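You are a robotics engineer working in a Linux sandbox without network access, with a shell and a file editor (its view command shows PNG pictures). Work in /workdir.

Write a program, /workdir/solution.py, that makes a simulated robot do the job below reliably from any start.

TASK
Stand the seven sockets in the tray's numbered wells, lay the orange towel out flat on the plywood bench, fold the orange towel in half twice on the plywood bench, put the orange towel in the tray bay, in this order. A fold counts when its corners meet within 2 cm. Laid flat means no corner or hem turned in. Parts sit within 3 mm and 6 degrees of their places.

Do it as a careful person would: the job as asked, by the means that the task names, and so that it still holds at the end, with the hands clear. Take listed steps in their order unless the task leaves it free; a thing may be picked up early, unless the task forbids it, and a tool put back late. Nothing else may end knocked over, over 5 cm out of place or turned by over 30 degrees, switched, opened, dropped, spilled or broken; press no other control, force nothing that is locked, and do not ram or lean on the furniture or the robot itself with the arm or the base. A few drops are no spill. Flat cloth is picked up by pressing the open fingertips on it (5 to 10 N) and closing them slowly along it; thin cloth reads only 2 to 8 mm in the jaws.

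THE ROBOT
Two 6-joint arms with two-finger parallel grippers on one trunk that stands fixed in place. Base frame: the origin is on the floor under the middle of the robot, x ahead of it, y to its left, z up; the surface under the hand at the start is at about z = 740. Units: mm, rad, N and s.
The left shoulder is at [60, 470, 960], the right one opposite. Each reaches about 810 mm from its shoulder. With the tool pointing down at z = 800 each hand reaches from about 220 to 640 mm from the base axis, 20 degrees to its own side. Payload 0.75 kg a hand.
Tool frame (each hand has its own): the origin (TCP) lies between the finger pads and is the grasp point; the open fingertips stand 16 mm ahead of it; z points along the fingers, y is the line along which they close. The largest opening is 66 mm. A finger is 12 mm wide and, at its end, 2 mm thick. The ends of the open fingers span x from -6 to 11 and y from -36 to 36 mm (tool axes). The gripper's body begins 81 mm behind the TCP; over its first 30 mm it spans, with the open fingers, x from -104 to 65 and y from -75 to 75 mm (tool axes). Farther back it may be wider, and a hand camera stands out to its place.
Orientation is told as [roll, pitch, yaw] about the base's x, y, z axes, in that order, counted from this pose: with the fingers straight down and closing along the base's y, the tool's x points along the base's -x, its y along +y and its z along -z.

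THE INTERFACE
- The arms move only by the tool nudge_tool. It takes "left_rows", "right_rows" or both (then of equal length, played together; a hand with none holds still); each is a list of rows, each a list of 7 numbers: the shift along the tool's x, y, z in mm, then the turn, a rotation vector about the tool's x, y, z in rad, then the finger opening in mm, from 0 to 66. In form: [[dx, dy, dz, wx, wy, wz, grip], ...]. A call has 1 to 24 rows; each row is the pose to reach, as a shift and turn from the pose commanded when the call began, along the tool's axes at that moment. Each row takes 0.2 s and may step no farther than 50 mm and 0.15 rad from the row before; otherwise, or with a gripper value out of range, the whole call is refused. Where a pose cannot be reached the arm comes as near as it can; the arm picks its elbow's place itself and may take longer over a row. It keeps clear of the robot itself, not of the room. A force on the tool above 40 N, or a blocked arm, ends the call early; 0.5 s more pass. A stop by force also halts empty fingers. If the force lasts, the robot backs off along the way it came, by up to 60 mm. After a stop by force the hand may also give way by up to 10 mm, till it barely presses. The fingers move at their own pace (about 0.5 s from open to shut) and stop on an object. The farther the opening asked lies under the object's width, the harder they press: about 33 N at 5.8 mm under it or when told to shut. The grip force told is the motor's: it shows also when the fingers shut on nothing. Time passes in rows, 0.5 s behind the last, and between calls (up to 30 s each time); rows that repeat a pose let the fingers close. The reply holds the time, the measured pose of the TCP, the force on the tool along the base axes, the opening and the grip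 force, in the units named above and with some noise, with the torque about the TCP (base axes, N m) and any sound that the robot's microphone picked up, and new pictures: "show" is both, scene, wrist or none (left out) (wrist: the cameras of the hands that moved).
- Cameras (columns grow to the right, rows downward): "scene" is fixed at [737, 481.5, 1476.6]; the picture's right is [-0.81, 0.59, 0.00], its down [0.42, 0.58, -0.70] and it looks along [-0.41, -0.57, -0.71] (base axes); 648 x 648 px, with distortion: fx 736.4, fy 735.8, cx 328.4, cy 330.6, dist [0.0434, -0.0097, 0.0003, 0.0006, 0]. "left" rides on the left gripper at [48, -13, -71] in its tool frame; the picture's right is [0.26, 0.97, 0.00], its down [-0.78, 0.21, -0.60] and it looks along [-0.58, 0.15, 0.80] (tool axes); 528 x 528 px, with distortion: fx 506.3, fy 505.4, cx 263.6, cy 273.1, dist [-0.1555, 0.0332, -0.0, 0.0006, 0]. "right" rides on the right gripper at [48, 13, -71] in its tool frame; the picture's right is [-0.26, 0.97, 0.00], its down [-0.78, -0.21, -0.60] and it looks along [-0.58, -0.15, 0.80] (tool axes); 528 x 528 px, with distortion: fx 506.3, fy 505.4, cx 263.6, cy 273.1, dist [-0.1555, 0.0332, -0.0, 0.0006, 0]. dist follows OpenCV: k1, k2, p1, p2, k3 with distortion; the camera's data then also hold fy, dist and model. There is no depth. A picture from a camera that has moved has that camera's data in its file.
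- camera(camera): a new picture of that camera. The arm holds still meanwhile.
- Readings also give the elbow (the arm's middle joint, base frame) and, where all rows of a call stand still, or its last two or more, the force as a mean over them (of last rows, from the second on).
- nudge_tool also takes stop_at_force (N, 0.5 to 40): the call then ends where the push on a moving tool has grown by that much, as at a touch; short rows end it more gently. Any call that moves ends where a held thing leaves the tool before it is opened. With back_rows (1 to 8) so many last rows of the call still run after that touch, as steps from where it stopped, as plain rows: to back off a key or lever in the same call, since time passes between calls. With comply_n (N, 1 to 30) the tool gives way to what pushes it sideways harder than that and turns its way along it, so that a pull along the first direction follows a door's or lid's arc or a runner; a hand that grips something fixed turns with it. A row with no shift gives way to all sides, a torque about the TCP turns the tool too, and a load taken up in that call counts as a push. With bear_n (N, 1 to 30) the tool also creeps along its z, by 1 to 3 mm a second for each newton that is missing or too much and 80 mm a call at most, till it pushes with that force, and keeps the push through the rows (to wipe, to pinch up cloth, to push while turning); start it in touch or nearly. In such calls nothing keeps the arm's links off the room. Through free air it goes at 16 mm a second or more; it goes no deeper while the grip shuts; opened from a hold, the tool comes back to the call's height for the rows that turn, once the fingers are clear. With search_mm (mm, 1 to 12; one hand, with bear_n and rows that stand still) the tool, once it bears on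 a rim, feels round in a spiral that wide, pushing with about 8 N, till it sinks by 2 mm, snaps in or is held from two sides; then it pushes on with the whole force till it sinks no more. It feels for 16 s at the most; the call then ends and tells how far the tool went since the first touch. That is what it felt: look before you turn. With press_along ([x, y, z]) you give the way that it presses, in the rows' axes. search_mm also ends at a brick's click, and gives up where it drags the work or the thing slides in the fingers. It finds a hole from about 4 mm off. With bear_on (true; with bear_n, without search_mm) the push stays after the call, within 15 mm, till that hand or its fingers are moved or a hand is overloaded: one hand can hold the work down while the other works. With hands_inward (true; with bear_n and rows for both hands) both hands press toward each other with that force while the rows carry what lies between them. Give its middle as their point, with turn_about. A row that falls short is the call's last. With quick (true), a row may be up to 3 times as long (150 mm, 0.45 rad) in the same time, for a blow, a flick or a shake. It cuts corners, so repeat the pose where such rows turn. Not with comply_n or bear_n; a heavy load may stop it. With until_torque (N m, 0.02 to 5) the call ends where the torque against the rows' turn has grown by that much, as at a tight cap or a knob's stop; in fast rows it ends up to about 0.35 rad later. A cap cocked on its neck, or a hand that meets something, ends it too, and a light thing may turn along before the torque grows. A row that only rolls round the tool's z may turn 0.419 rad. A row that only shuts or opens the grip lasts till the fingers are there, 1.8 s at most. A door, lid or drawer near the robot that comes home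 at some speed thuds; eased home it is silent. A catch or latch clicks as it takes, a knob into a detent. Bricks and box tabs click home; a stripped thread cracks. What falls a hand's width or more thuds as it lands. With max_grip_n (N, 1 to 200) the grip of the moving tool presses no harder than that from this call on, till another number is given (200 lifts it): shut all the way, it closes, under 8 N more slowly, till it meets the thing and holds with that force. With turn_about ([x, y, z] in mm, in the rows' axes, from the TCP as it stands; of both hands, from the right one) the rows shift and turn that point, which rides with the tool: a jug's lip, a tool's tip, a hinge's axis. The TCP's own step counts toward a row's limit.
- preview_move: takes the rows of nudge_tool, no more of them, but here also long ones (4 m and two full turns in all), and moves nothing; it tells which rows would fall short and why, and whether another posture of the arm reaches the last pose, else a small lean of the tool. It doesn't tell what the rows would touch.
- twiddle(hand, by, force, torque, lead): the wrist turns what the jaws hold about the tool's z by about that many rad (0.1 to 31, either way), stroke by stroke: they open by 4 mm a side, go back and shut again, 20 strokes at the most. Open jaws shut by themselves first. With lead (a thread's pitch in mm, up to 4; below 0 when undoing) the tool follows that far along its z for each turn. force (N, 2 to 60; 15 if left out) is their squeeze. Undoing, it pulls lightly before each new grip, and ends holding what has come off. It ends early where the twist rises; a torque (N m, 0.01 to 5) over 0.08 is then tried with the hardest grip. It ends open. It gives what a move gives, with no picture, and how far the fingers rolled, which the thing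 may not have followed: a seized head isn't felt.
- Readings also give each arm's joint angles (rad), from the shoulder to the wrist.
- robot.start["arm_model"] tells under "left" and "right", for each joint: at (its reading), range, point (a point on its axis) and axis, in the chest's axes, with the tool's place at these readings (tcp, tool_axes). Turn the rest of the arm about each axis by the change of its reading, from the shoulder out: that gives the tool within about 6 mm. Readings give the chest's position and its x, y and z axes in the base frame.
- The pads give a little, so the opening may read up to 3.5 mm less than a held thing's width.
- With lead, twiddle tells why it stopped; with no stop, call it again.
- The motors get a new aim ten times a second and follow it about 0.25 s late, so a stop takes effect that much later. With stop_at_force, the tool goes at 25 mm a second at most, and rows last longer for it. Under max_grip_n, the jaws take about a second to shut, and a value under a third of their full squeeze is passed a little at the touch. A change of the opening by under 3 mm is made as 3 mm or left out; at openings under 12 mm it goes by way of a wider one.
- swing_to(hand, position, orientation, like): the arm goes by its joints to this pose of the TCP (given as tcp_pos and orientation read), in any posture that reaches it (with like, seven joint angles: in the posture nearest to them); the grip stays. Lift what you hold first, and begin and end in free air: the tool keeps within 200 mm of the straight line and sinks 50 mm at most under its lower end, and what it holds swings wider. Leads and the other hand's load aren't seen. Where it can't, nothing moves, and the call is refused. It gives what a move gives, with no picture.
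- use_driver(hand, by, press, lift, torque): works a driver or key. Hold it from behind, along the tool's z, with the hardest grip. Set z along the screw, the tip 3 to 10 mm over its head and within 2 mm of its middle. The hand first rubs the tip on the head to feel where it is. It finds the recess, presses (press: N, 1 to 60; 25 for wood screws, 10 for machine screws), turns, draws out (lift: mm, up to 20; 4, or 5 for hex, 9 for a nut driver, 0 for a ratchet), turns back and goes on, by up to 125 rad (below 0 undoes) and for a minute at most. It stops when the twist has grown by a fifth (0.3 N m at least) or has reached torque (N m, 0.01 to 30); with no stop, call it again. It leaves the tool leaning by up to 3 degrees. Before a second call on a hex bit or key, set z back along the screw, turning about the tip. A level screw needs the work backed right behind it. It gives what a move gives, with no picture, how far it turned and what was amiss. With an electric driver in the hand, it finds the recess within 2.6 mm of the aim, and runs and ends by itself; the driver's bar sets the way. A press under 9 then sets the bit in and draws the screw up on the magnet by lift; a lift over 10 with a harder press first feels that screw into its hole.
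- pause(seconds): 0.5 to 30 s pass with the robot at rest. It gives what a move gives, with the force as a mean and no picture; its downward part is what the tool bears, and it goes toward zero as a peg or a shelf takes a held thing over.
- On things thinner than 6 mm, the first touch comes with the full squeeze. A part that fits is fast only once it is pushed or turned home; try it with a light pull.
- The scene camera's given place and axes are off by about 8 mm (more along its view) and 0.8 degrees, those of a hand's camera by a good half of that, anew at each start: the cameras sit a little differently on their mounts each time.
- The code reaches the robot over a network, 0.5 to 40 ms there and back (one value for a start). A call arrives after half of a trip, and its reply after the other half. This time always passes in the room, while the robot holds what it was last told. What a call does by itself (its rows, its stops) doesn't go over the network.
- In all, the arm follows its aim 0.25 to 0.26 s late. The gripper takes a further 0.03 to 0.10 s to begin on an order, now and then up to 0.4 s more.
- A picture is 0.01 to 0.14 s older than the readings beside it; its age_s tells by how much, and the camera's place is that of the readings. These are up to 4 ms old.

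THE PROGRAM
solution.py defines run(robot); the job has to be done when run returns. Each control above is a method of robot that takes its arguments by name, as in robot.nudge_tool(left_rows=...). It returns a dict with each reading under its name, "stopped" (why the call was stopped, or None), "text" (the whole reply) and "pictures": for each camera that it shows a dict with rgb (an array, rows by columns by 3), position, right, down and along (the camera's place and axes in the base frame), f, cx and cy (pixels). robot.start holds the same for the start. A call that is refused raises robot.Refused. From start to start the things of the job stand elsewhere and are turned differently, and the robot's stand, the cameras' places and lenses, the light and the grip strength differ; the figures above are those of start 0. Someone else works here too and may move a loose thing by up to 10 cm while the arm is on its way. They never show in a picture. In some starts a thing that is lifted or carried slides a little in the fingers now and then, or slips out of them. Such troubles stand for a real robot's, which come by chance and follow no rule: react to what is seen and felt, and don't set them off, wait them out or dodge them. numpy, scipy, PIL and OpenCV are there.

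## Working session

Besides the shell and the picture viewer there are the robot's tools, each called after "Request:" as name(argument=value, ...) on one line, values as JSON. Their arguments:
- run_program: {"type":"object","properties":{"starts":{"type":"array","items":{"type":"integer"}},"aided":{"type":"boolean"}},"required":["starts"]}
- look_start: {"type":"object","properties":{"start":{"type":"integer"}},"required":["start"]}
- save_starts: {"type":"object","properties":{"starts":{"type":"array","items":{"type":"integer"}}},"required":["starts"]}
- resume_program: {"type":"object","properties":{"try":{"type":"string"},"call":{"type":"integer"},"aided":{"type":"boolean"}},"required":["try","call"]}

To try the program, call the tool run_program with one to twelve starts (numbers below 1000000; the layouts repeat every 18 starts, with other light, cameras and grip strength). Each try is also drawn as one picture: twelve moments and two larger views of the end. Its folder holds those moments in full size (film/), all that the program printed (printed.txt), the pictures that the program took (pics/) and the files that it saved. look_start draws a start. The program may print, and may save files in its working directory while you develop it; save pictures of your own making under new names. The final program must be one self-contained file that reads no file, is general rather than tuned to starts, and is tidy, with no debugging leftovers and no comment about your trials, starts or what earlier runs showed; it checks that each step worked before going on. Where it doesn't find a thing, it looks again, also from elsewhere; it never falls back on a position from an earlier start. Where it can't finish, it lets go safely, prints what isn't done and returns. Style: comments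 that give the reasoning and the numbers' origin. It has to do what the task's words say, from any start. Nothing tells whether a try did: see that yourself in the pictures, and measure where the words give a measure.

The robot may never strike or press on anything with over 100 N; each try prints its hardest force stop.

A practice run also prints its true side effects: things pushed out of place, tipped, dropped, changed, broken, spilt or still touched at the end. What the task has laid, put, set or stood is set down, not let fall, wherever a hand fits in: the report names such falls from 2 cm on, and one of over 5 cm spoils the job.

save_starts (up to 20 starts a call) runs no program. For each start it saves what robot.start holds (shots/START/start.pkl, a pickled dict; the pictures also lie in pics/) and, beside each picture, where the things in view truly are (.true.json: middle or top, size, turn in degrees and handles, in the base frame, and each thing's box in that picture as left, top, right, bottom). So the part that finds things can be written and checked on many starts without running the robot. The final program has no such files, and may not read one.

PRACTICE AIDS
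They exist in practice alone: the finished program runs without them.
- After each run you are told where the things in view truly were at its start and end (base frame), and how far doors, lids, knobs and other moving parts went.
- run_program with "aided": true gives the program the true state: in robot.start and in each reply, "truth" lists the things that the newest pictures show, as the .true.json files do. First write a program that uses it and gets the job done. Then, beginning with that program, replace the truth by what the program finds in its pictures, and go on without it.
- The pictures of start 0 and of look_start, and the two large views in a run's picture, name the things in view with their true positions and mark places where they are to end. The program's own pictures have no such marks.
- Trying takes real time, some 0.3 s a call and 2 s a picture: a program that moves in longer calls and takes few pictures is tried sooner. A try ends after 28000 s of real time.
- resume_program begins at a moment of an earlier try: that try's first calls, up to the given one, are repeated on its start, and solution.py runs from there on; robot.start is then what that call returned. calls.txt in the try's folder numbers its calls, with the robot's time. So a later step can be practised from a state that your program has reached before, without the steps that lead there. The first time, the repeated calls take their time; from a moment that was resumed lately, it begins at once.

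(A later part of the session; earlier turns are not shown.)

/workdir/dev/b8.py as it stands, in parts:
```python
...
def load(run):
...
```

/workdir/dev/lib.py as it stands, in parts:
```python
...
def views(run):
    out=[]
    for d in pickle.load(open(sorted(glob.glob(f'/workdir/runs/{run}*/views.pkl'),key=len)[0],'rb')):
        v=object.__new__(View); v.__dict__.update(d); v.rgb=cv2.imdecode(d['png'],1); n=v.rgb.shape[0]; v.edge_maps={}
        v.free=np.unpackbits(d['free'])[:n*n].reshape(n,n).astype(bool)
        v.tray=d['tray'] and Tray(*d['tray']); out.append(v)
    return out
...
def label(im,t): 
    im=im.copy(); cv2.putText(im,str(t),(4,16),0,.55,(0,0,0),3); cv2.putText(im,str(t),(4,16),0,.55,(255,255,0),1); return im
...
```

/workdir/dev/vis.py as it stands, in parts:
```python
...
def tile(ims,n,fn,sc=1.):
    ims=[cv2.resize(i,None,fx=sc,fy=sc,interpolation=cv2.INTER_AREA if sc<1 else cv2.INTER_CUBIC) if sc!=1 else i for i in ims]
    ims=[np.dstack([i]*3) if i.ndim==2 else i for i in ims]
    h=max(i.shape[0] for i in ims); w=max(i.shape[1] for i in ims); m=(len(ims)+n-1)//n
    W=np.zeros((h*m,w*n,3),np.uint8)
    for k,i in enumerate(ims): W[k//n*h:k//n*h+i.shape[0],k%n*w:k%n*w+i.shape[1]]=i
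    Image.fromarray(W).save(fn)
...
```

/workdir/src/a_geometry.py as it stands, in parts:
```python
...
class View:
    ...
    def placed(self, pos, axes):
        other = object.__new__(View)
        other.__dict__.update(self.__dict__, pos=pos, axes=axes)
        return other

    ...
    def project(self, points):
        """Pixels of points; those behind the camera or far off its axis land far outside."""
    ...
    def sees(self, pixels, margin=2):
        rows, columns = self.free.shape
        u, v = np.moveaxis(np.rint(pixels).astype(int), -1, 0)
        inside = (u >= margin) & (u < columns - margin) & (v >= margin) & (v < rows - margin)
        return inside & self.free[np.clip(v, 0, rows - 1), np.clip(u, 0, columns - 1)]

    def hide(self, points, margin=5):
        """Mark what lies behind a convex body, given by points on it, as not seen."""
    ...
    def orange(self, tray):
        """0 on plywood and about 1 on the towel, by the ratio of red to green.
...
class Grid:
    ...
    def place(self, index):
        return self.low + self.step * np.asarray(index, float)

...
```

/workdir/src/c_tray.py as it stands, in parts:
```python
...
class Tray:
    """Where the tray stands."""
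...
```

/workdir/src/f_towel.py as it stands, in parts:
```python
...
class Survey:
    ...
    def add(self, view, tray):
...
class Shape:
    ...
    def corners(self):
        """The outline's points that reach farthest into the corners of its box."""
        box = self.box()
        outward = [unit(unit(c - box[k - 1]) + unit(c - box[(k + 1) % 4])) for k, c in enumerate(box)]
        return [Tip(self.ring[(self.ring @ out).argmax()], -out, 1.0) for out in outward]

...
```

```bash
cd /workdir/dev; python3 sc.py -n 4 063_start187:330-640; grep -n "pinch \|TOWEL\|turn end\|fits\|stopped\|force" ../runs/063_start187/log.txt | sed -n '/\[33[0-9]/,/\[63[0-9]/p' | cut -c1-230 | head -70
```

```text
450:[336 542s] fits 434.00 290.00 [ 10.4 -71.5  -2.5 -19.9] 24.22 0.89
460:[343 562s] pinch right tip [ 511.1 -415.5  740.8] lean 0.10 force [ 3.  -1.7 10.4] GAP 5.60
464:[347 567s] TOWEL dragged [[273, 483, 3], [128, 455, 8], [29, 64, 3], [324, 62, 5]] open 0.83 top 778.00 tips [[75, -522, 270], [281, 321, 62]] [65.6, 30.0]
485:[367 608s] fits 434.00 290.00 [-54.6 -71.2   7.1  31.4] 28.69 0.87
495:[374 629s] pinch right tip [ 375.6 -194.3  741. ] lean 0.10 force [ 0.2  3.6 11. ] GAP 5.20
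499:[378 634s] TOWEL dragged [[272, 481, 3], [-18, 419, 2], [58, 17, 3], [343, 56, 5]] open 0.95 top 759.00 tips [[73, -522, 269], [143, 43, 64]] [65.6, 29.6]
509:[384 641s] fits 434.00 290.00 [-26.2   5.   -4.4  -4.1] 18.05 0.97
518:[390 654s] pinch right tip [ 501.9 -586.1  740.5] lean 0.10 force [ 2.  -0.5  9.2] GAP 4.60
522:[394 664s] TOWEL dragged [[334, 495, 3], [46, 479, 3], [58, 44, 3], [350, 65, 5]] open 0.98 top 749.00 tips [[73, -522, 269], [306, 481, 60]] [65.6, 30.0]
539:[409 688s] fits 434.00 290.00 [63.6 -0.3 -4.7 40. ] 31.43 1.17
548:[415 702s] pinch left tip [ 299.2 -137.6  742.2] lean 0.34 force [-7.7  8.7 10.5] GAP 0.00
571:[437 741s] fits 434.00 290.00 [216.2  53.4  -3.8  73.3] 83.68 1.07
581:[444 764s] pinch right tip [ 289.5 -604.8  738.2] lean 0.10 force [ 8.  -5.5 10.9] GAP 4.40
585:[448 769s] TOWEL dragged [[318, 500, 3], [57, 550, 3], [-2, 129, 3], [290, 77, 5]] open 0.94 top 755.00 tips [[80, -533, 266], [56, 561, 68]] [66.0, 29.8]
599:[458 783s] fits 434.00 290.00 [131.9  79.  -10.4   5.4] 84.39 1.04
609:[465 800s] pinch right tip [ 413.3 -242.6  740.9] lean 0.10 force [ 0.1  3.8 11.4] GAP 4.00
613:[469 806s] TOWEL dragged [[324, 442, 3], [39, 440, 3], [56, 11, 3], [340, 8, 5]] open 0.97 top 751.00 tips [[80, -533, 266], [207, 25, 60]] [66.0, 30.4]
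626:[477 817s] fits 434.00 290.00 [ 257.8 -184.3  295.6   -4.2] 100.71 1.20
635:[483 830s] pinch right tip [ 303.3 -750.4  737.3] lean 0.10 force [ 8.8  0.9 12.1] GAP 0.00
638:[486 833s] TOWEL dragged [[324, 442, 3], [39, 440, 3], [56, 11, 3], [340, 8, 5]] open 0.97 top 751.00 tips [[80, -533, 266], [30, 625, 52]] [66.0, 29.6]
654:[498 858s] fits 434.00 290.00 [-5.8 -6.2 -2.6 -8.5] 24.08 0.99
664:[505 876s] pinch left tip [ 334.4 -166.2  745.6] lean 0.55 force [-3.3  4.3 10.6] GAP 5.40
673:[511 892s] pinch right tip [ 321.7 -534.7  740.4] lean 0.10 force [-5.6  1.2 14.4] GAP 4.00
678:[515 899s] turn end 220 65
695:[525 916s] fits 434.00 290.00 [ -6.5   3.6   2.4 -13.2] 8.99 1.00
705:[532 934s] pinch right tip [ 501.7 -391.6  741.1] lean 0.10 force [ 1.4 -0.2 10.4] GAP 3.60
709:[536 939s] TOWEL dragged [[44, 470, 9], [340, 448, 11], [300, 25, 8], [6, 57, 3]] open 0.98 top 753.00 tips [[77, -523, 274], [300, 269, 61]] [65.6, 29.8]
727:[552 967s] fits 434.00 290.00 [ 220.3 -184.3  268.6    1.4] 118.65 1.17
736:[558 980s] pinch right tip [ 560.3 -442.5  740.7] lean 0.10 force [ 6.7  0.2 10.5] GAP 5.80
740:[562 985s] TOWEL dragged [[106, 487, 9], [394, 422, 11], [300, 15, 9], [10, 74, 3]] open 0.99 top 751.00 tips [[81, -522, 269], [339, 303, 58]] [65.6, 29.8]
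761:[582 1027s] fits 434.00 290.00 [ 17.3   5.6 -16.5   0.3] 16.93 1.03
770:[588 1040s] pinch right tip [ 358.1 -473.6  740.5] lean 0.10 force [-4.3  0.  12.3] GAP 4.20
774:[592 1049s] TOWEL dragged [[55, 480, 8], [349, 444, 11], [302, 21, 8], [10, 72, 3]] open 0.97 top 761.00 tips [[80, -526, 273], [56, 345, 78]] [65.6, 30.4]
803:[618 1110s] pinch right tip [ 534.5 -308.6  742.1] lean 0.00 force [-1.5 -0.2  7.6] GAP 4.40
845:[644 1167s] pinch right tip [ 274.8 -146.4  738.9] lean 0.00 force [ 0.4 -0.2  2.4] GAP 0.00
846:[645 1169s]    mv r tip [ 268.3 -153.1  739.7] goal-p [ 6.2  6.3 -0.8] rot [ 1.4 -1.  -0.6] F [-1.4 -3.   8.4] gap 28.60 stopped in row 4 (right hand): the force on the tool passed its limit at 40 N (the readings are from afte
862:[653 1189s] pinch right tip [ 423.7 -161.   739.2] lean 0.00 force [-0.9 -0.2  5.2] GAP 5.20
888:[674 1239s] pinch left tip [ 322.9 -113.   741.8] lean 0.28 force [ 2.6 -2.6  6.8] GAP 4.60
895:[679 1251s] pinch right tip [ 559.5 -478.9  741.2] lean 0.00 force [-1.4  1.6  5.8] GAP 8.00
898:[681 1256s]    mv l tip [ 407.5 -152.5  981.6] goal-p [ 43.9 -13.4 103.1] rot [-26.8  -0.2  11.9] F [-2.8  5.5 -1.1] gap 0.00 stopped in row 16 (left hand): the held thing left the tool; the commanded pose is now the measured 
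899:[681 1256s]    mv r tip [ 483.8 -562.6  995.2] goal-p [-31.8 -32.1  94.8] rot [ -0.9  -1.8 -37. ] F [ 1.  -1.6  1. ] gap 7.00 stopped in row 16 (left hand): the held thing left the tool; the commanded pose is now the measured 
925:[702 1299s]    mv r tip [ 462.3 -293.7  738.9] goal-p [-4.6  2.1  5.5] rot [0.5 0.3 0.3] F [-1.4  0.1  1.9] gap 26.40 stopped in row 12 (right hand): the held thing left the tool; the commanded pose is now the measured one ['s
926:[703 1302s]    mv r tip [ 461.9 -294.6  738.9] goal-p [ 0.4  0.9 -0. ] rot [ 0.1 -0.1  0.1] F [ 0.2 -0.1  0.3] gap 17.20 stopped in row 8 (right hand): the held thing left the tool; the commanded pose is now the measured one [
928:[704 1308s] pinch right tip [ 462.8 -294.4  738.8] lean 0.00 force [-4.2 -0.4  7.6] GAP 10.80
948:[720 1349s] TOWEL END [[214, 306, 7], [381, 201, 12], [168, 181, 3], [38, 73, 6]] open 0.40 top 779.00 tips [[78, -523, 265], [79, 273, 270]] [65.6, 66.0]
```

View /tmp/o.png

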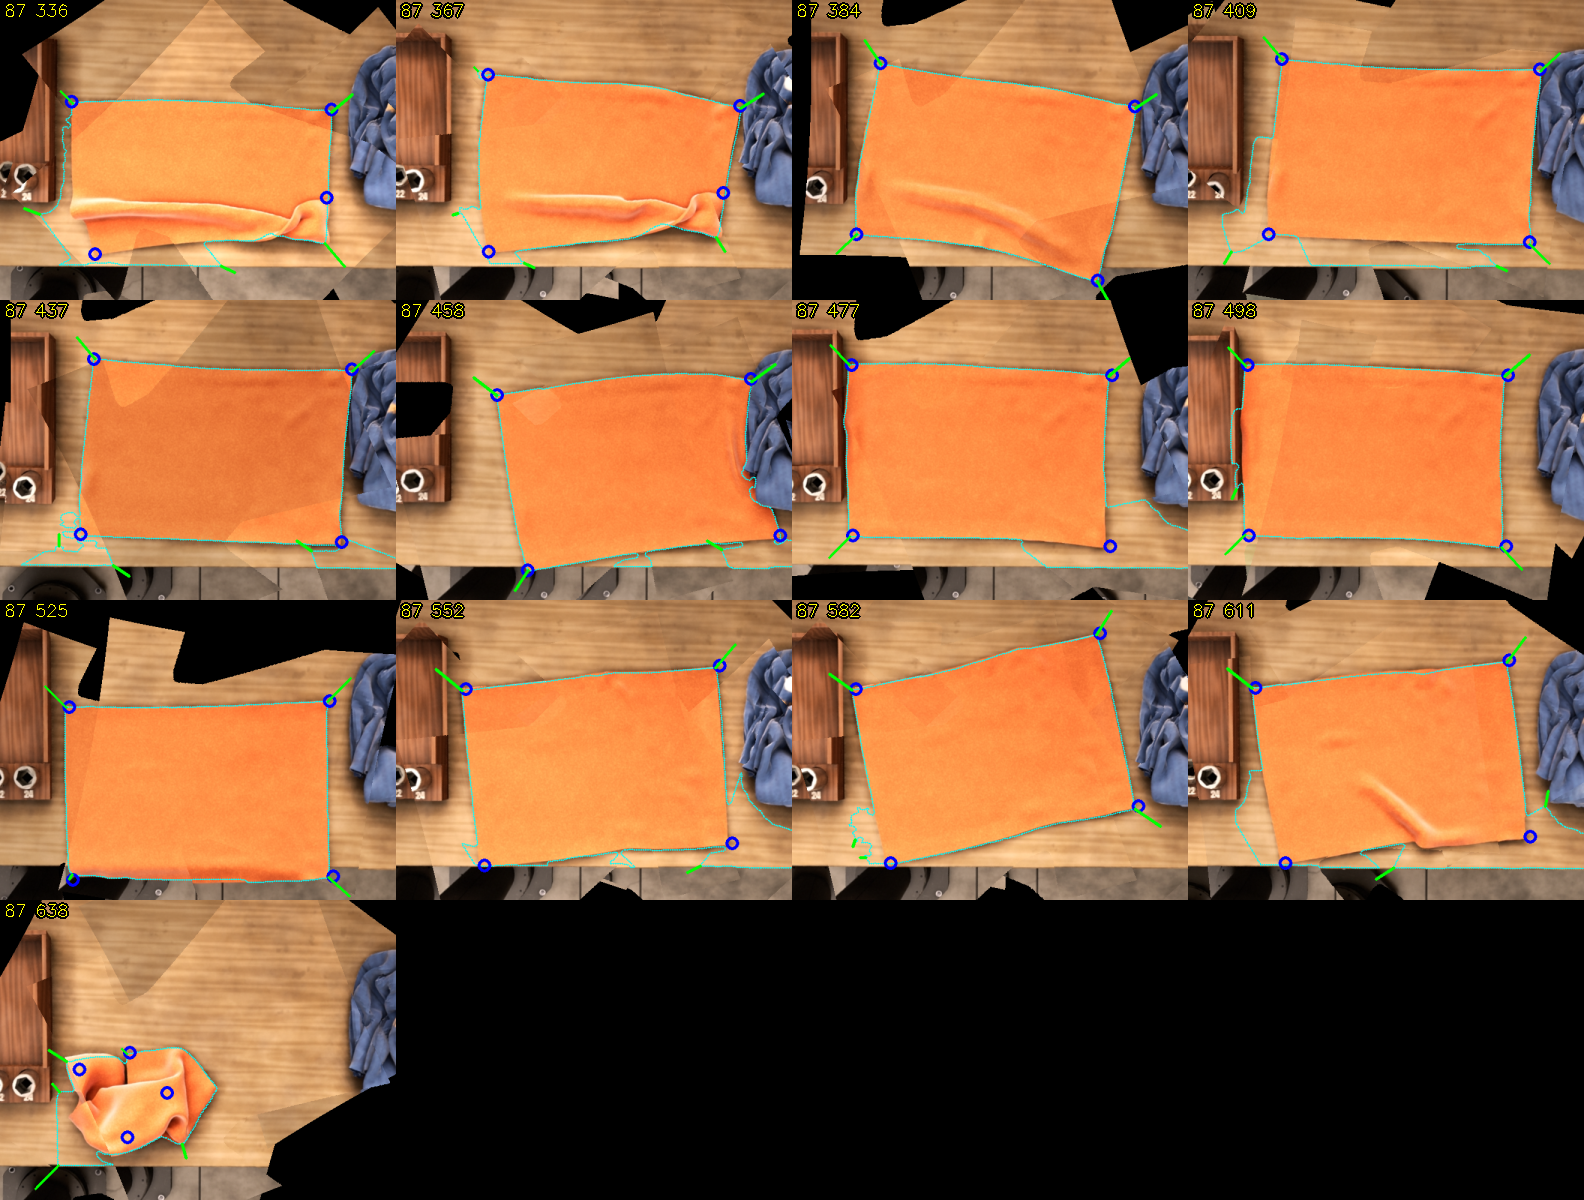

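```bash
cd /workdir; grep -n "def orange" -A42 src/a_geometry.py src/*.py | head -80; cat dev/lib.py; cat dev/sc.py
```

```text
src/a_geometry.py:165:    def orange(self, tray):
src/a_geometry.py-166-        """0 on plywood and about 1 on the towel, by the ratio of red to green.
src/a_geometry.py-167-
src/a_geometry.py-168-        Where red is overexposed that ratio fails, but the towel still has less blue than wood.
src/a_geometry.py-169-        """
src/a_geometry.py-170-        r, g, b = cv2.split(cv2.GaussianBlur(self.rgb.astype(np.float32), (0, 0), 0.8) + 6)
src/a_geometry.py-171-        red = np.log(r / g * (285 - g) / (285 - r))     # the terms with 285 undo the cameras' roll-off in bright places
src/a_geometry.py-172-        yellow = cv2.GaussianBlur((g - b) / np.minimum(g, 190), (0, 0), 1)
src/a_geometry.py-173-        beside = self.placed(self.pos, self.axes)
src/a_geometry.py-174-        beside.hide(np.linspace(tray.corners()[:, None], tray.corners(), 12), 3)
src/a_geometry.py-175-        plywood = beside.free & (red > 0.25) & (red < 0.8) & (r > 60) & (r < 252)
src/a_geometry.py-176-        wood_red, wood_yellow = (np.median(red[plywood]), np.percentile(yellow[plywood], 80)) if plywood.sum() > 2000 else (0.5, 0.3)
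src/a_geometry.py-177-        orange = np.minimum((red - wood_red) / 1.1, (r - g - 28) / 50 + np.maximum(235 - r, 0) / 40)
src/a_geometry.py-178-        orange = np.maximum(orange, np.clip((r - 236) / 15, 0, 1) * (yellow - wood_yellow - 0.012) / 0.13)
src/a_geometry.py-179-        return np.where(beside.free, orange, (orange - 0.38) / 0.62).astype(np.float32)    # the tray's wood reads 0.2 to 0.5
src/a_geometry.py-180-
src/a_geometry.py-181-    def edges(self, blur):
src/a_geometry.py-182-        """Each pixel's edge as a complex number: strength (0 to 1) and its normal's angle doubled."""
src/a_geometry.py-183-        if blur not in self.edge_maps:
src/a_geometry.py-184-            r, g, b = cv2.split(cv2.GaussianBlur(np.log(self.rgb + np.float32(20)), (0, 0), blur))
src/a_geometry.py-185-            slopes = [cv2.Sobel(c, -1, 1, 0) + 1j * cv2.Sobel(c, -1, 0, 1) for c in ((r + g + b) / 3, r - b)]
src/a_geometry.py-186-            doubled = (slopes[0] ** 2 + 2 * slopes[1] ** 2) * (blur / 8) ** 2
src/a_geometry.py-187-            strength = np.sqrt(np.abs(doubled)) + 1e-6
src/a_geometry.py-188-            self.edge_maps[blur] = doubled / (strength * (strength + 0.03))
src/a_geometry.py-189-        return self.edge_maps[blur]
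src/a_geometry.py-190-
src/a_geometry.py-191-    def agreement(self, points, ahead, blur):
src/a_geometry.py-192-        """How well rows of model edges (from points to ahead) lie on the picture's: -1 to 1."""
src/a_geometry.py-193-        pixels, edges = self.project(points), self.edges(blur)
src/a_geometry.py-194-        normal = (self.project(ahead) - pixels) @ [1j, -1]
src/a_geometry.py-195-        u, v = np.moveaxis(pixels.astype(np.float32), -1, 0)
src/a_geometry.py-196-        found = cv2.remap(np.dstack([edges.real, edges.imag]).astype(np.float32), u, v, cv2.INTER_LINEAR) @ [1, 1j]
src/a_geometry.py-197-        return ((found * normal.conj() ** 2).real / (np.abs(normal) ** 2 + 1e-9) * self.sees(pixels)).mean(-1)
src/a_geometry.py-198-
src/a_geometry.py-199-
src/a_geometry.py-200-class Grid:
src/a_geometry.py-201-    """A rectangle of the bench, sampled so that map[i, j] lies at low + step * (i, j)."""
src/a_geometry.py-202-
src/a_geometry.py-203-    def __init__(self, low, high, step):
src/a_geometry.py-204-        self.low, self.step = np.array(low[:2], float), step
src/a_geometry.py-205-        self.shape = tuple(int(n) for n in np.ceil((np.array(high[:2]) - self.low) / step) + 1)
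src/a_geometry.py-206-
src/a_geometry.py-207-    def points(self, z):
--
src/a_geometry.py:165:    def orange(self, tray):
src/a_geometry.py-166-        """0 on plywood and about 1 on the towel, by the ratio of red to green.
src/a_geometry.py-167-
src/a_geometry.py-168-        Where red is overexposed that ratio fails, but the towel still has less blue than wood.
src/a_geometry.py-169-        """
src/a_geometry.py-170-        r, g, b = cv2.split(cv2.GaussianBlur(self.rgb.astype(np.float32), (0, 0), 0.8) + 6)
src/a_geometry.py-171-        red = np.log(r / g * (285 - g) / (285 - r))     # the terms with 285 undo the cameras' roll-off in bright places
src/a_geometry.py-172-        yellow = cv2.GaussianBlur((g - b) / np.minimum(g, 190), (0, 0), 1)
src/a_geometry.py-173-        beside = self.placed(self.pos, self.axes)
src/a_geometry.py-174-        beside.hide(np.linspace(tray.corners()[:, None], tray.corners(), 12), 3)
src/a_geometry.py-175-        plywood = beside.free & (red > 0.25) & (red < 0.8) & (r > 60) & (r < 252)
src/a_geometry.py-176-        wood_red, wood_yellow = (np.median(red[plywood]), np.percentile(yellow[plywood], 80)) if plywood.sum() > 2000 else (0.5, 0.3)
src/a_geometry.py-177-        orange = np.minimum((red - wood_red) / 1.1, (r - g - 28) / 50 + np.maximum(235 - r, 0) / 40)
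src/a_geometry.py-178-        orange = np.maximum(orange, np.clip((r - 236) / 15, 0, 1) * (yellow - wood_yellow - 0.012) / 0.13)
src/a_geometry.py-179-        return np.where(beside.free, orange, (orange - 0.38) / 0.62).astype(np.float32)    # the tray's wood reads 0.2 to 0.5
src/a_geometry.py-180-
src/a_geometry.py-181-    def edges(self, blur):
src/a_geometry.py-182-        """Each pixel's edge as a complex number: strength (0 to 1) and its normal's angle doubled."""
src/a_geometry.py-183-        if blur not in self.edge_maps:
src/a_geometry.py-184-            r, g, b = cv2.split(cv2.GaussianBlur(np.log(self.rgb + np.float32(20)), (0, 0), blur))
src/a_geometry.py-185-            slopes = [cv2.Sobel(c, -1, 1, 0) + 1j * cv2.Sobel(c, -1, 0, 1) for c in ((r + g + b) / 3, r - b)]
src/a_geometry.py-186-            doubled = (slopes[0] ** 2 + 2 * slopes[1] ** 2) * (blur / 8) ** 2
src/a_geometry.py-187-            strength = np.sqrt(np.abs(doubled)) + 1e-6
src/a_geometry.py-188-            self.edge_maps[blur] = doubled / (strength * (strength + 0.03))
src/a_geometry.py-189-        return self.edge_maps[blur]
src/a_geometry.py-190-
src/a_geometry.py-191-    def agreement(self, points, ahead, blur):
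src/a_geometry.py-192-        """How well rows of model edges (from points to ahead) lie on the picture's: -1 to 1."""
src/a_geometry.py-193-        pixels, edges = self.project(points), self.edges(blur)
src/a_geometry.py-194-        normal = (self.project(ahead) - pixels) @ [1j, -1]
src/a_geometry.py-195-        u, v = np.moveaxis(pixels.astype(np.float32), -1, 0)
src/a_geometry.py-196-        found = cv2.remap(np.dstack([edges.real, edges.imag]).astype(np.float32), u, v, cv2.INTER_LINEAR) @ [1, 1j]
src/a_geometry.py-197-        return ((found * normal.conj() ** 2).real / (np.abs(normal) ** 2 + 1e-9) * self.sees(pixels)).mean(-1)
src/a_geometry.py-198-
src/a_geometry.py-199-
src/a_geometry.py-200-class Grid:
import glob, sys, pickle, json, time
import numpy as np
np.set_printoptions(precision=2, suppress=True, linewidth=200)
def dbg(*a): 
    if VERB[0]: print(*a)
VERB=[True]
def dbg_move(*a): pass
def dbg_pic(*a,**k): pass
def dbg_img(*a,**k): pass
dbg_scan=dbg_snap=dbg_img
for f in sorted(glob.glob('/workdir/src/[a-y]_*.py')): exec(compile(open(f).read(), f, 'exec'))
from vis import tile, start, truth, loadpic
def views(run):
    out=[]
    for d in pickle.load(open(sorted(glob.glob(f'/workdir/runs/{run}*/views.pkl'),key=len)[0],'rb')):
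        v=object.__new__(View); v.__dict__.update(d); v.rgb=cv2.imdecode(d['png'],1); n=v.rgb.shape[0]; v.edge_maps={}
        v.free=np.unpackbits(d['free'])[:n*n].reshape(n,n).astype(bool)
        v.tray=d['tray'] and Tray(*d['tray']); out.append(v)
    return out
def show(m): return np.ascontiguousarray(m[::-1,::-1])
def label(im,t): 
    im=im.copy(); cv2.putText(im,str(t),(4,16),0,.55,(0,0,0),3); cv2.putText(im,str(t),(4,16),0,.55,(255,255,0),1); return im
WORDS = dict(zip(SIZES, 'eleven thirteen fifteen seventeen nineteen twenty-two twenty-four'.split()))

def mine(v,p):
    T=v.truth['call-out tray']['centre']; return v.tray.place(p[0]-T[0],p[1]-T[1],p[2]-BENCH)
def sock(v,z): return v.truth[WORDS[z]+' millimetre socket']
def dots(im,v,P,col=(0,255,0),r=12,k=1,off=(0,0)):
    for p in v.project(P):
        if abs(p).max()<2000: cv2.circle(im,(int(((p[0]-off[0]+.5)*k-.5)*16),int(((p[1]-off[1]+.5)*k-.5)*16)),r,col,-1,cv2.LINE_AA,4)
def crop_socket(v,s,text='',n=300):
    P=s.outline(v.pos)[0]+s.top; px=v.project(P); c=(px.max(0)+px.min(0))/2; w=int(max(np.ptp(px,axis=0).max()*1.25,40)); o=(c-w/2).astype(int)
    im=cv2.getRectSubPix(v.rgb,(w,w),(o[0]+(w-1)/2,o[1]+(w-1)/2)); im=cv2.resize((255*(im/255.)**.7).astype(np.uint8),(n,n),interpolation=cv2.INTER_CUBIC)
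    dots(im,v,P,k=n/w,off=o,r=16); return label(im,text)
def thaw(o):
    if isinstance(o, dict) and '__cls__' in o:
        x = object.__new__(globals()[o['__cls__']]); x.__dict__.update({k: v for k, v in o.items() if k != '__cls__'}); return x
    return o
def cell(path='/workdir/runs/011_start7/ck_sockets.pkl', cls=None):
    n,st,tr=pickle.load(open(path,'rb'))
    c=object.__new__(cls or TowelWork); c.__dict__.update({k:thaw(v) for k,v in st.items()}); c.arms=(c.left,c.right); return c
# sheet of scans: sc.py [-n NCOL] RUN...  (mosaic + outline + tips + true corners)
from lib import *
args=sys.argv[1:]; ncol=6
if args[0]=='-n': ncol=int(args[1]); args=args[2:]
ims=[]
for run in args:
    lo,hi=0,9999
    if ':' in run: run,r=run.split(':'); lo,hi=(int(x) for x in r.split('-'))
    vs=views(run); sc=pickle.load(open(sorted(glob.glob(f'/workdir/runs/{run}*/scans.pkl'),key=len)[0],'rb')); prev=0
    for s in sc:
        mine_=[v for v in vs if v.tag=='scan' and prev<v.call<=s['call']]; prev=s['call']
        if not lo<=s['call']<=hi: continue
        g=Grid(s['low'],s['low']+np.array(s['shape'])-1.001,1.0); g.shape=s['shape']; im=np.zeros(s['shape']+(3,),np.uint8)
        for v in mine_[::-1]:
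            a,seen=v.resample(g.points(744)); im[seen]=a[seen]
        m=np.unpackbits(s['mask'])[:np.prod(s['shape'])].reshape(s['shape']).astype(bool); sh=Shape(g,m)
        def px(p): i=g.index(p); return int(i[1]),int(i[0])
        for p in sh.ring[::3]: cv2.circle(im,px(p),1,(0,255,255),-1)
        if s['truth'] is not None:
            for p in s['truth']: cv2.circle(im,px(p),9,(0,0,255),3)
        for t in sh.tips()[:5]: cv2.line(im,px(t.point),px(t.point-(8+50*t.score)*t.inward),(0,255,0),4)
        y0=130 if g.index(sh.middle)[1]<680 else 370
        k=1584/ncol/660
        ims.append(label(cv2.resize(show(im[40:540,y0:y0+660]),None,fx=k,fy=k,interpolation=cv2.INTER_AREA),f"{run[-2:]} {s['call']}"))
    while len(ims)%ncol and len(args)>1 and hi==9999: ims.append(ims[0]*0)
tile(ims,ncol,'/tmp/o.png')
```

```bash
cd /workdir/dev; cat > o1.py <<'E'
from lib import *
vs=[v for v in views('063_start187') if v.tag=='scan' and (400<v.call<=410 or 425<v.call<=437 or 470<v.call<=477)]
ims=[]
for v in vs[:8]:
    o=v.orange(v.tray)
    r, g, b = cv2.split(cv2.GaussianBlur(v.rgb.astype(np.float32), (0, 0), 0.8) + 6)
    red = np.log(r / g * (285 - g) / (285 - r)); yellow = cv2.GaussianBlur((g - b) / np.minimum(g, 190), (0, 0), 1)
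    beside = v.placed(v.pos, v.axes); beside.hide(np.linspace(v.tray.corners()[:, None], v.tray.corners(), 12), 3)
    ply = beside.free & (red > 0.25) & (red < 0.8) & (r > 60) & (r < 252)
    print(v.call, ply.sum(), np.percentile(red[ply],[10,50,90]), np.percentile(yellow[ply],[10,50,80]), np.median(v.rgb[ply],0))
    ims.append(label(cv2.resize(v.rgb,(396,396)),v.call))
    m=np.dstack([np.clip(o,0,1)*255, (o>0.3)*120, ply*255]).astype(np.uint8)
    ims.append(cv2.resize(m,(396,396)))
tile(ims,4,'/tmp/o.png')
E
python3 o1.py
```

```text
402 138445 [0.28 0.47 0.78] [0.15 0.23 0.33] [154. 122.  90.]
404 93593 [0.63 0.7  0.77] [0.31 0.34 0.35] [176. 127.  82.]
406 53066 [0.31 0.35 0.72] [0.11 0.15 0.32] [156. 123.  96.]
409 56579 [0.39 0.45 0.5 ] [0.26 0.3  0.32] [194. 164. 113.]
426 68902 [0.28 0.33 0.76] [0.12 0.16 0.32] [136. 110.  88.]
428 54509 [0.3  0.34 0.71] [0.11 0.15 0.32] [145. 116.  91.]
431 107279 [0.37 0.43 0.51] [0.26 0.3  0.32] [178. 148. 102.]
435 81962 [0.61 0.71 0.78] [0.32 0.35 0.37] [169. 118.  75.]
```

View /tmp/o.png

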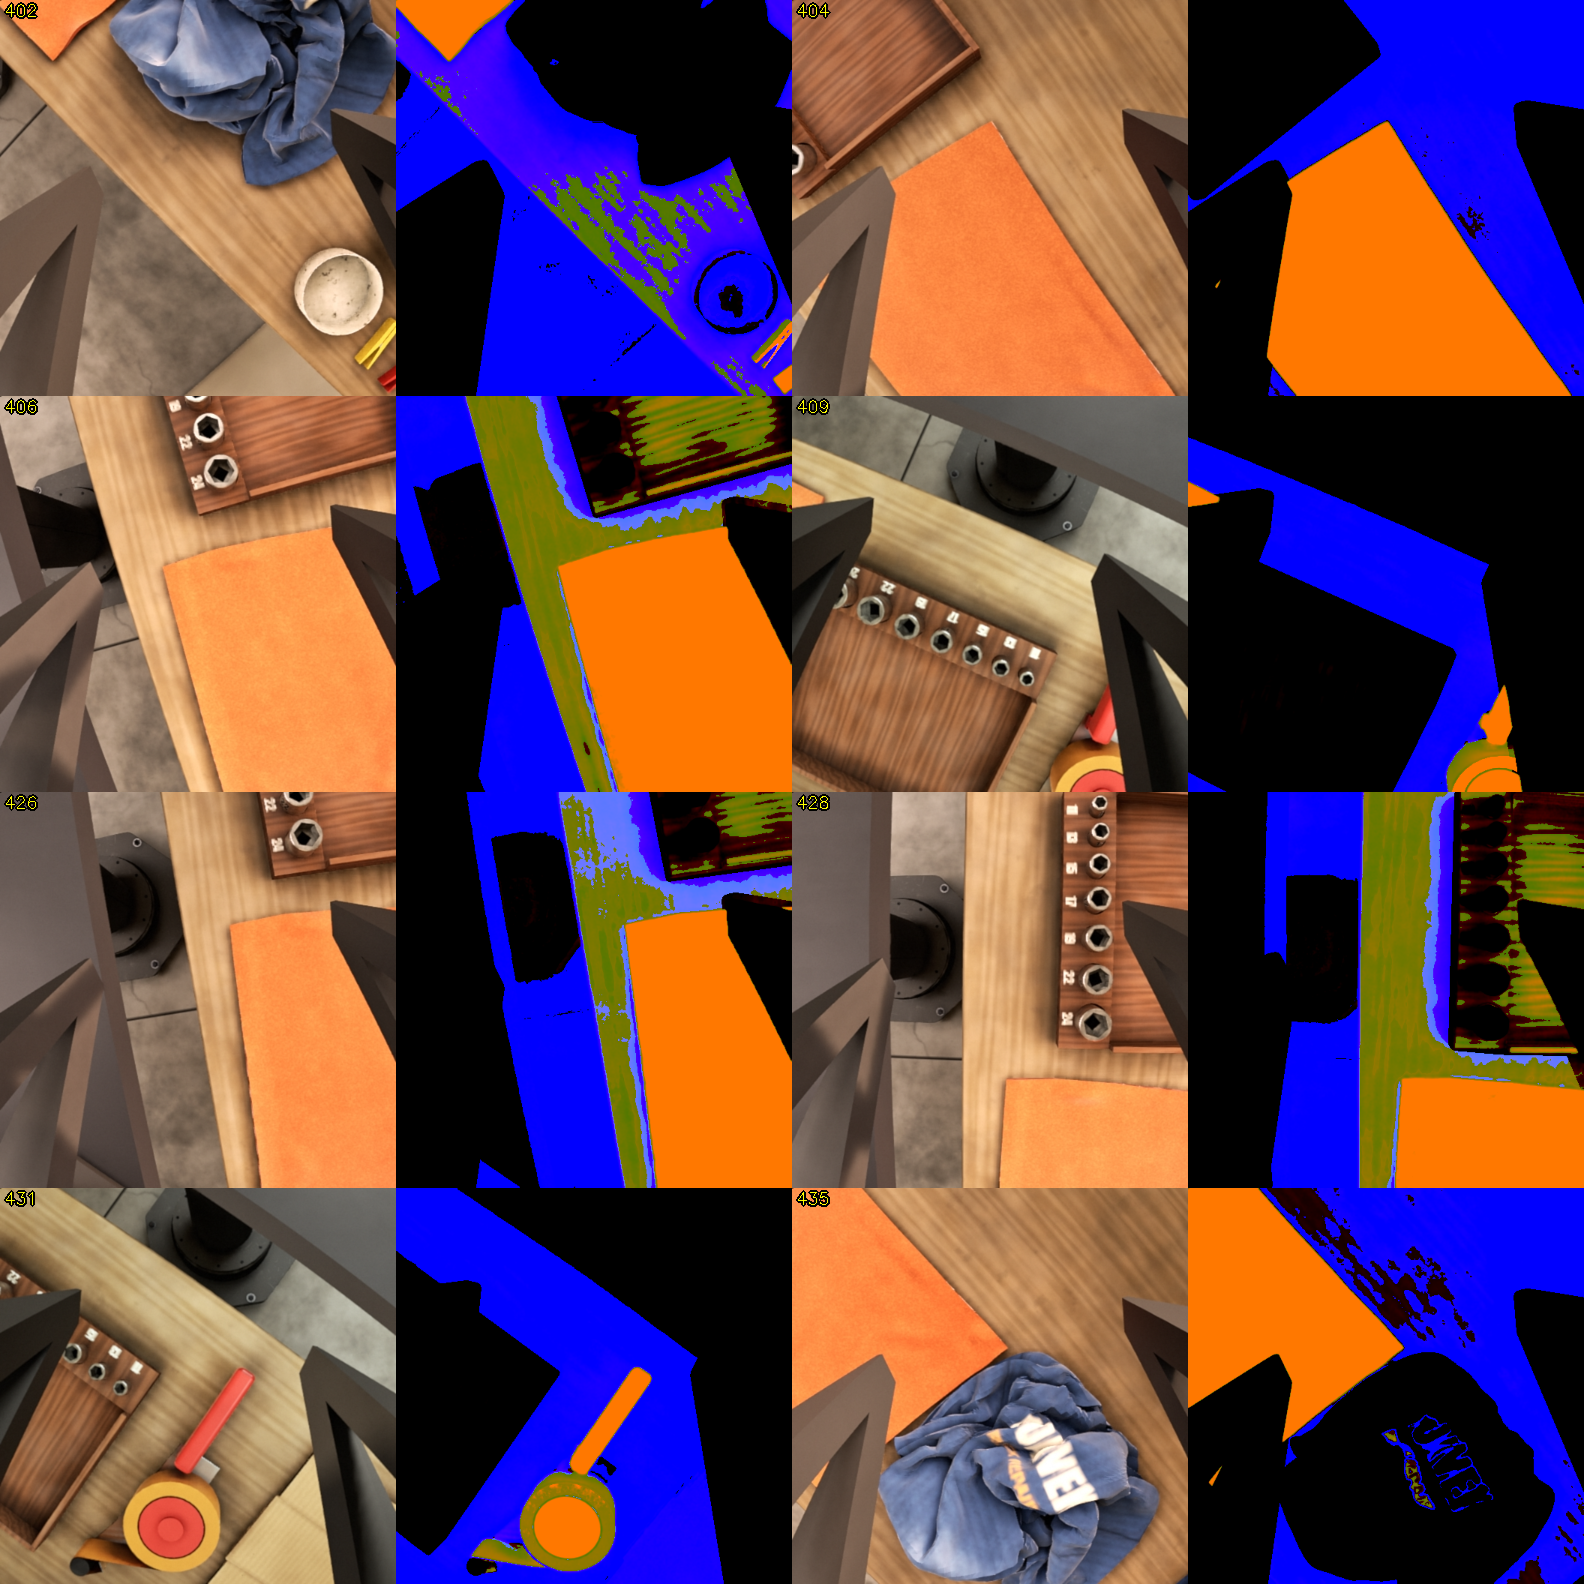

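```bash
cd /workdir; sed -n 85,165p src/a_geometry.py; grep -n "orange(" src/*.py; grep -n "def look" -A22 src/b_arm.py | head -90
```

```text
        self.pos = np.array(data["position"], float)
        self.axes = Rotation.from_matrix([data["right"], data["down"], data["along"]]).as_matrix()
        self.focal = np.array([data["f"], data.get("fy", data["f"])], float)
        self.centre = np.array([data["cx"], data["cy"]], float)
        self.dist = np.array(data.get("dist", np.zeros(5)), float)
        self.free = np.ones(self.rgb.shape[:2], bool)   # False where the fingers hide the room
        self.edge_maps = {}

    def placed(self, pos, axes):
        other = object.__new__(View)
        other.__dict__.update(self.__dict__, pos=pos, axes=axes)
        return other

    def moved(self, step, pivot):
        """The camera turned by step[:3] about pivot and shifted by step[3:]."""
        spin = turn(step[:3])
        return self.placed(pivot + spin @ (self.pos - pivot) + step[3:], self.axes @ spin.T)

    def project(self, points):
        """Pixels of points; those behind the camera or far off its axis land far outside."""
        local = (np.asarray(points, float) - self.pos) @ self.axes.T
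        depth = np.maximum(local[..., 2], 1e-3)
        x, y = local[..., 0] / depth, local[..., 1] / depth
        outside = x * x + y * y > 1.0
        x, y = np.where(outside, 0, x), np.where(outside, 0, y)
        k1, k2, p1, p2, k3 = self.dist
        r = x * x + y * y
        bulge = 1 + r * (k1 + r * (k2 + r * k3))
        bent = np.stack([x * bulge + 2 * p1 * x * y + p2 * (r + 2 * x * x),
                         y * bulge + 2 * p2 * x * y + p1 * (r + 2 * y * y)], -1)
        return np.where(outside[..., None], -1e4, bent * self.focal + self.centre)

    def rays(self, pixels):
        bent = (np.reshape(pixels, (-1, 1, 2)) - self.centre) / self.focal
        flat = cv2.undistortPoints(bent.astype(float), np.eye(3), self.dist)[:, 0]
        return (np.c_[flat, np.ones(len(flat))] @ self.axes).reshape(np.shape(pixels)[:-1] + (3,))

    def hit(self, pixels, z):
        """Where the pixels' rays meet the level plane at height z."""
        rays = self.rays(pixels)
        return self.pos + rays * (z - self.pos[2]) / rays[..., 2:]

    def sees(self, pixels, margin=2):
        rows, columns = self.free.shape
        u, v = np.moveaxis(np.rint(pixels).astype(int), -1, 0)
        inside = (u >= margin) & (u < columns - margin) & (v >= margin) & (v < rows - margin)
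        return inside & self.free[np.clip(v, 0, rows - 1), np.clip(u, 0, columns - 1)]

    def hide(self, points, margin=5):
        """Mark what lies behind a convex body, given by points on it, as not seen."""
        pixels = self.project(points).reshape(-1, 2)
        pixels = pixels[pixels[:, 0] > -1e3].astype(np.int32)
        if len(pixels) > 2:
            body, hull = np.zeros(self.free.shape, np.uint8), cv2.convexHull(pixels)
            cv2.polylines(cv2.fillConvexPoly(body, hull, 1), [hull], True, 1, 2 * margin)
            self.free = self.free & (body == 0)

    def resample(self, points, image=None):
        """The picture (or a map of its size) at a grid of points, and which of them it shows."""
        pixels = self.project(points).astype(np.float32)
        image = self.rgb if image is None else image
        values = cv2.remap(image, pixels[..., 0], pixels[..., 1], cv2.INTER_LINEAR,
                           borderMode=cv2.BORDER_REPLICATE)
        return values, self.sees(pixels)

    def rectified(self, grid, z):
        """The picture as a map of the level plane at height z; it has no camera."""
        flat = self.placed(None, None)
        (flat.rgb, flat.free), flat.edge_maps = self.resample(grid.points(z)), {}
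        return flat

    def grey(self):
        grey = cv2.GaussianBlur(self.rgb.astype(np.float32) @ np.float32([0.45, 0.35, 0.2]), (0, 0), 0.7)
        return grey / max(float(np.median(grey[self.free])), 20.0)

    def redness(self, blur=1.0):
        """Hue between yellow (0) and red (1): about 0.4 for plywood, 0.65 for tray and towel."""
        r, g, b = cv2.split(cv2.GaussianBlur(self.rgb.astype(np.float32), (0, 0), blur))
        return np.clip((r - g) / np.maximum(r - b, 0.15 * r + 4), 0, 1)

    def orange(self, tray):
src/a_geometry.py:165:    def orange(self, tray):
src/e_sockets.py:256:                orange, seen = view.resample(places, view.orange(self.tray))
src/f_towel.py:46:        orange, seen = view.resample(self.points, view.orange(tray))
src/f_towel.py:186:    cloth = np.clip(view.resample(points, view.orange(tray))[0] / 0.6, 0, 1)
243:    def look(self, arm):
244-        return arm.hide_fingers(arm.calibrated(self.picture(arm.name)), arm.gap)
245-
246:    def look_scene(self):
247-        view = self.picture("scene")
248-        return view.placed(*self.scene_place) if self.scene_place else view
249-
250-
```

```bash
cd /workdir/dev; cat > o2.py <<'E'
from lib import *
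import os
runs=sorted(glob.glob('/workdir/runs/0[3-6]*_start*/views.pkl'))
seen=set()
for p in runs[::-1]:
    name=p.split('/')[-2]; st=name.split('start')[1]
    if st in seen: continue
    try: ds=pickle.load(open(p,'rb'))
    except Exception: continue
    ds=[d for d in ds if d.get('tray') and d['tag']=='scan']
    if len(ds)<10: continue
    seen.add(st); out={}
    for d in ds[::max(1,len(ds)//14)]:
        v=object.__new__(View); v.__dict__.update(d); v.rgb=cv2.imdecode(d['png'],1); n=v.rgb.shape[0]
        if n!=528: continue
        v.free=np.unpackbits(d['free'])[:n*n].reshape(n,n).astype(bool); tray=Tray(*d['tray'])
        r, g, b = cv2.split(cv2.GaussianBlur(v.rgb.astype(np.float32), (0, 0), 0.8) + 6)
        red = np.log(r / g * (285 - g) / (285 - r))
        pts=np.array([tray.place(x,y,0) for x in np.arange(-245,250,8) for y in np.arange(-660,-150,8)])
        px=v.project(pts); ok=v.sees(px).astype(bool); px=px[ok].round().astype(int)
        if len(px)<200: continue
        k=(r[px[:,1],px[:,0]]<252)&(r[px[:,1],px[:,0]]>60)&(red[px[:,1],px[:,0]]>0.1)
        q=red[px[k,1],px[k,0]]
        cam='L' if v.pos[1]>tray.pos[1]-150 and d.get('name','')!='right' else 'R'
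        out.setdefault(d.get('name',d.get('camera',cam)),[]).append(q)
    s=''
    for c,q in out.items():
        q=np.concatenate(q); h,e=np.histogram(q,np.arange(0.1,2.61,0.1)); s+=f' {c} '+''.join(' .:123456789#'[0 if x==0 else 1 if x<0.002*len(q) else 2 if x<0.01*len(q) else min(12,3+int(30*x/len(q)))] for x in h)+'|'
    print(f'{name:14s}',s)
print(list(ds[0].keys()))
E
timeout 550 python3 o2.py
```

```text
063_start187    R ....16#621:..::::::11:.. |
063_start175    R .2#1:::.:::12452:::.     | L   7# 22                  |
063_start173    R .1#7:::.:::::1134321:.   |
063_start164    R :2#91::::::::::12321::   | L   #4:21                  |
063_start163    R ::3#2:::.::::1254111:.   | L   :##                    |
063_start162    R .1#2::::::112532::.      | L    27#4:3                |
049_start169    R ..3#3:::::::1343221..    |
049_start151    R ..96:::::::24452:        | L  :##                     |
049_start148    R ..1#9::::::::123321:.    |
049_start146    R ..:15#72:::::::::11111:. | L   1#2:22                 |
049_start141    R ..:16#62:::::::::::1::...|
049_start137    R :1:17#1:::::::122342:..  | L 2## 21                   |
048_start133    R :4#1::::::134421:... .   | L  :#31221:                |
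048_start125    R ::7#2:.::::11232221:.    | L  1#  12                  |
048_start121    R 1:14##41::..:.:::1:::... |
048_start116    R ...29742122211111:::::...|
048_start113    R 1.:4#21:::::::12512211.  | L  : 3#6:22                |
048_start112    R :1#1::.::::13611.....    |
047_start93     R ..124#8311:::::::::::.   |
047_start91     R :1#62:::::::1333221:...  | L   :##:    :: : :::2      |
047_start115    R  .:1259#41::::::::::.:.. | L    235#8221: ::::        |
047_start105    R ..#9::::::::123421:..    | L   :# :3                  |
047_start104    R .:#6:::.::::123421:..    |
047_start101    R ..:8#:::.::::124322:.    |
046_start97     R :11257863::.::::::::::...| L :112379421111:1:11::11:: |
046_start87     R 1:1##31:..:::::::1:...   |
046_start86     R ..:3#52::::::::123222:...|
046_start83     R ..17#62:::::::111121::.  |
046_start80     R .:#8........::242:..     |
046_start75     R ..:2##52:::.::::::::::.. |
045_start85     R :15#62::..:::::11111:..  |
045_start78     R ::15#1::::::1233221:.    |
045_start77     R .:2#51:::::::12133211.   |
045_start74     R 1::2##42::11111:1::::....|
043_start79     R :#6:::::::13542:....     |
043_start67     R .:5#:::::::::245311:.    | L .:9#  .  .  ...:         |
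043_start65     R .188::::.:::::1344321.   |
043_start59     R :1#7:::::::1133232:..    |
043_start57     R ..1#941::::::11:::....   |
043_start55     R :115#52:::::::111221:..  |
042_start61     R :1#6:::::::::22332:.     |
042_start53     R .:#6:::::::::14322:.     |
042_start51     R :6#1::::::12112321:.     |
042_start49     R ::1#81::::11222321:...   |
042_start48     R ..:15#611::.::::1211221. |
042_start47     R :1#71:::::::111132:...   |
042_start44     R :15#71::::::::111:::..   |
042_start43     R ..12#5::::.:::::121:..   |
042_start41     R ...18#1::::::::112331:.. |
042_start39     R ..:2#721:::::1122221:..  | L    58: 12 : :144531      |
042_start38     R .17#::::::::::22331:..   | L    2#6 :3                |
042_start37     R ::3#21::::::135321:::.   | L    281:..::...:.4#72:    |
041_start1      R ..14#1:.:.::12243332:.   |
039_start33     R .:4#1:::::::125431:.     |
039_start32     R ::12#921:::::::112211..  |
039_start31     R .:3#61::...::::123111:.  |
039_start29     R ..1##:::.:::::122221:.   |
039_start27     R ::2891:..::::1223221:.   |
039_start25     R ..1#6::::::::124321::.   |
039_start24     R :.14#521:::::1122221:..  |
039_start23     R ..2#6111111222211:..     |
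039_start21     R .:#8::::::::223232:.     |
039_start20     R .:12#931:::::::112111:.. | L  :22#8.:: . :..::.:      |
039_start19     R ::3#1:::.:::::134221:.   |
039_start18     R .4#:::::::124441.        |
036_start7      R ..:65::::::1246523...... |
036_start6      R 1:17#421::112221:::......|
036_start5      R ..:39821::::::1122321:.  |
036_start4      R ..1#4:::.:::::235431:....|
036_start3      R ...1#5:::::::1234321..   |
036_start14     R :.17#41::...::::::1111:. |
036_start13     R .:25#721::::::::::::::...|
036_start11     R ..2831::::::1166321.     |
['call', 'cam', 'tag', 'png', 'pos', 'axes', 'focal', 'centre', 'dist', 'free', 'truth', 'poses', 'tray']
```

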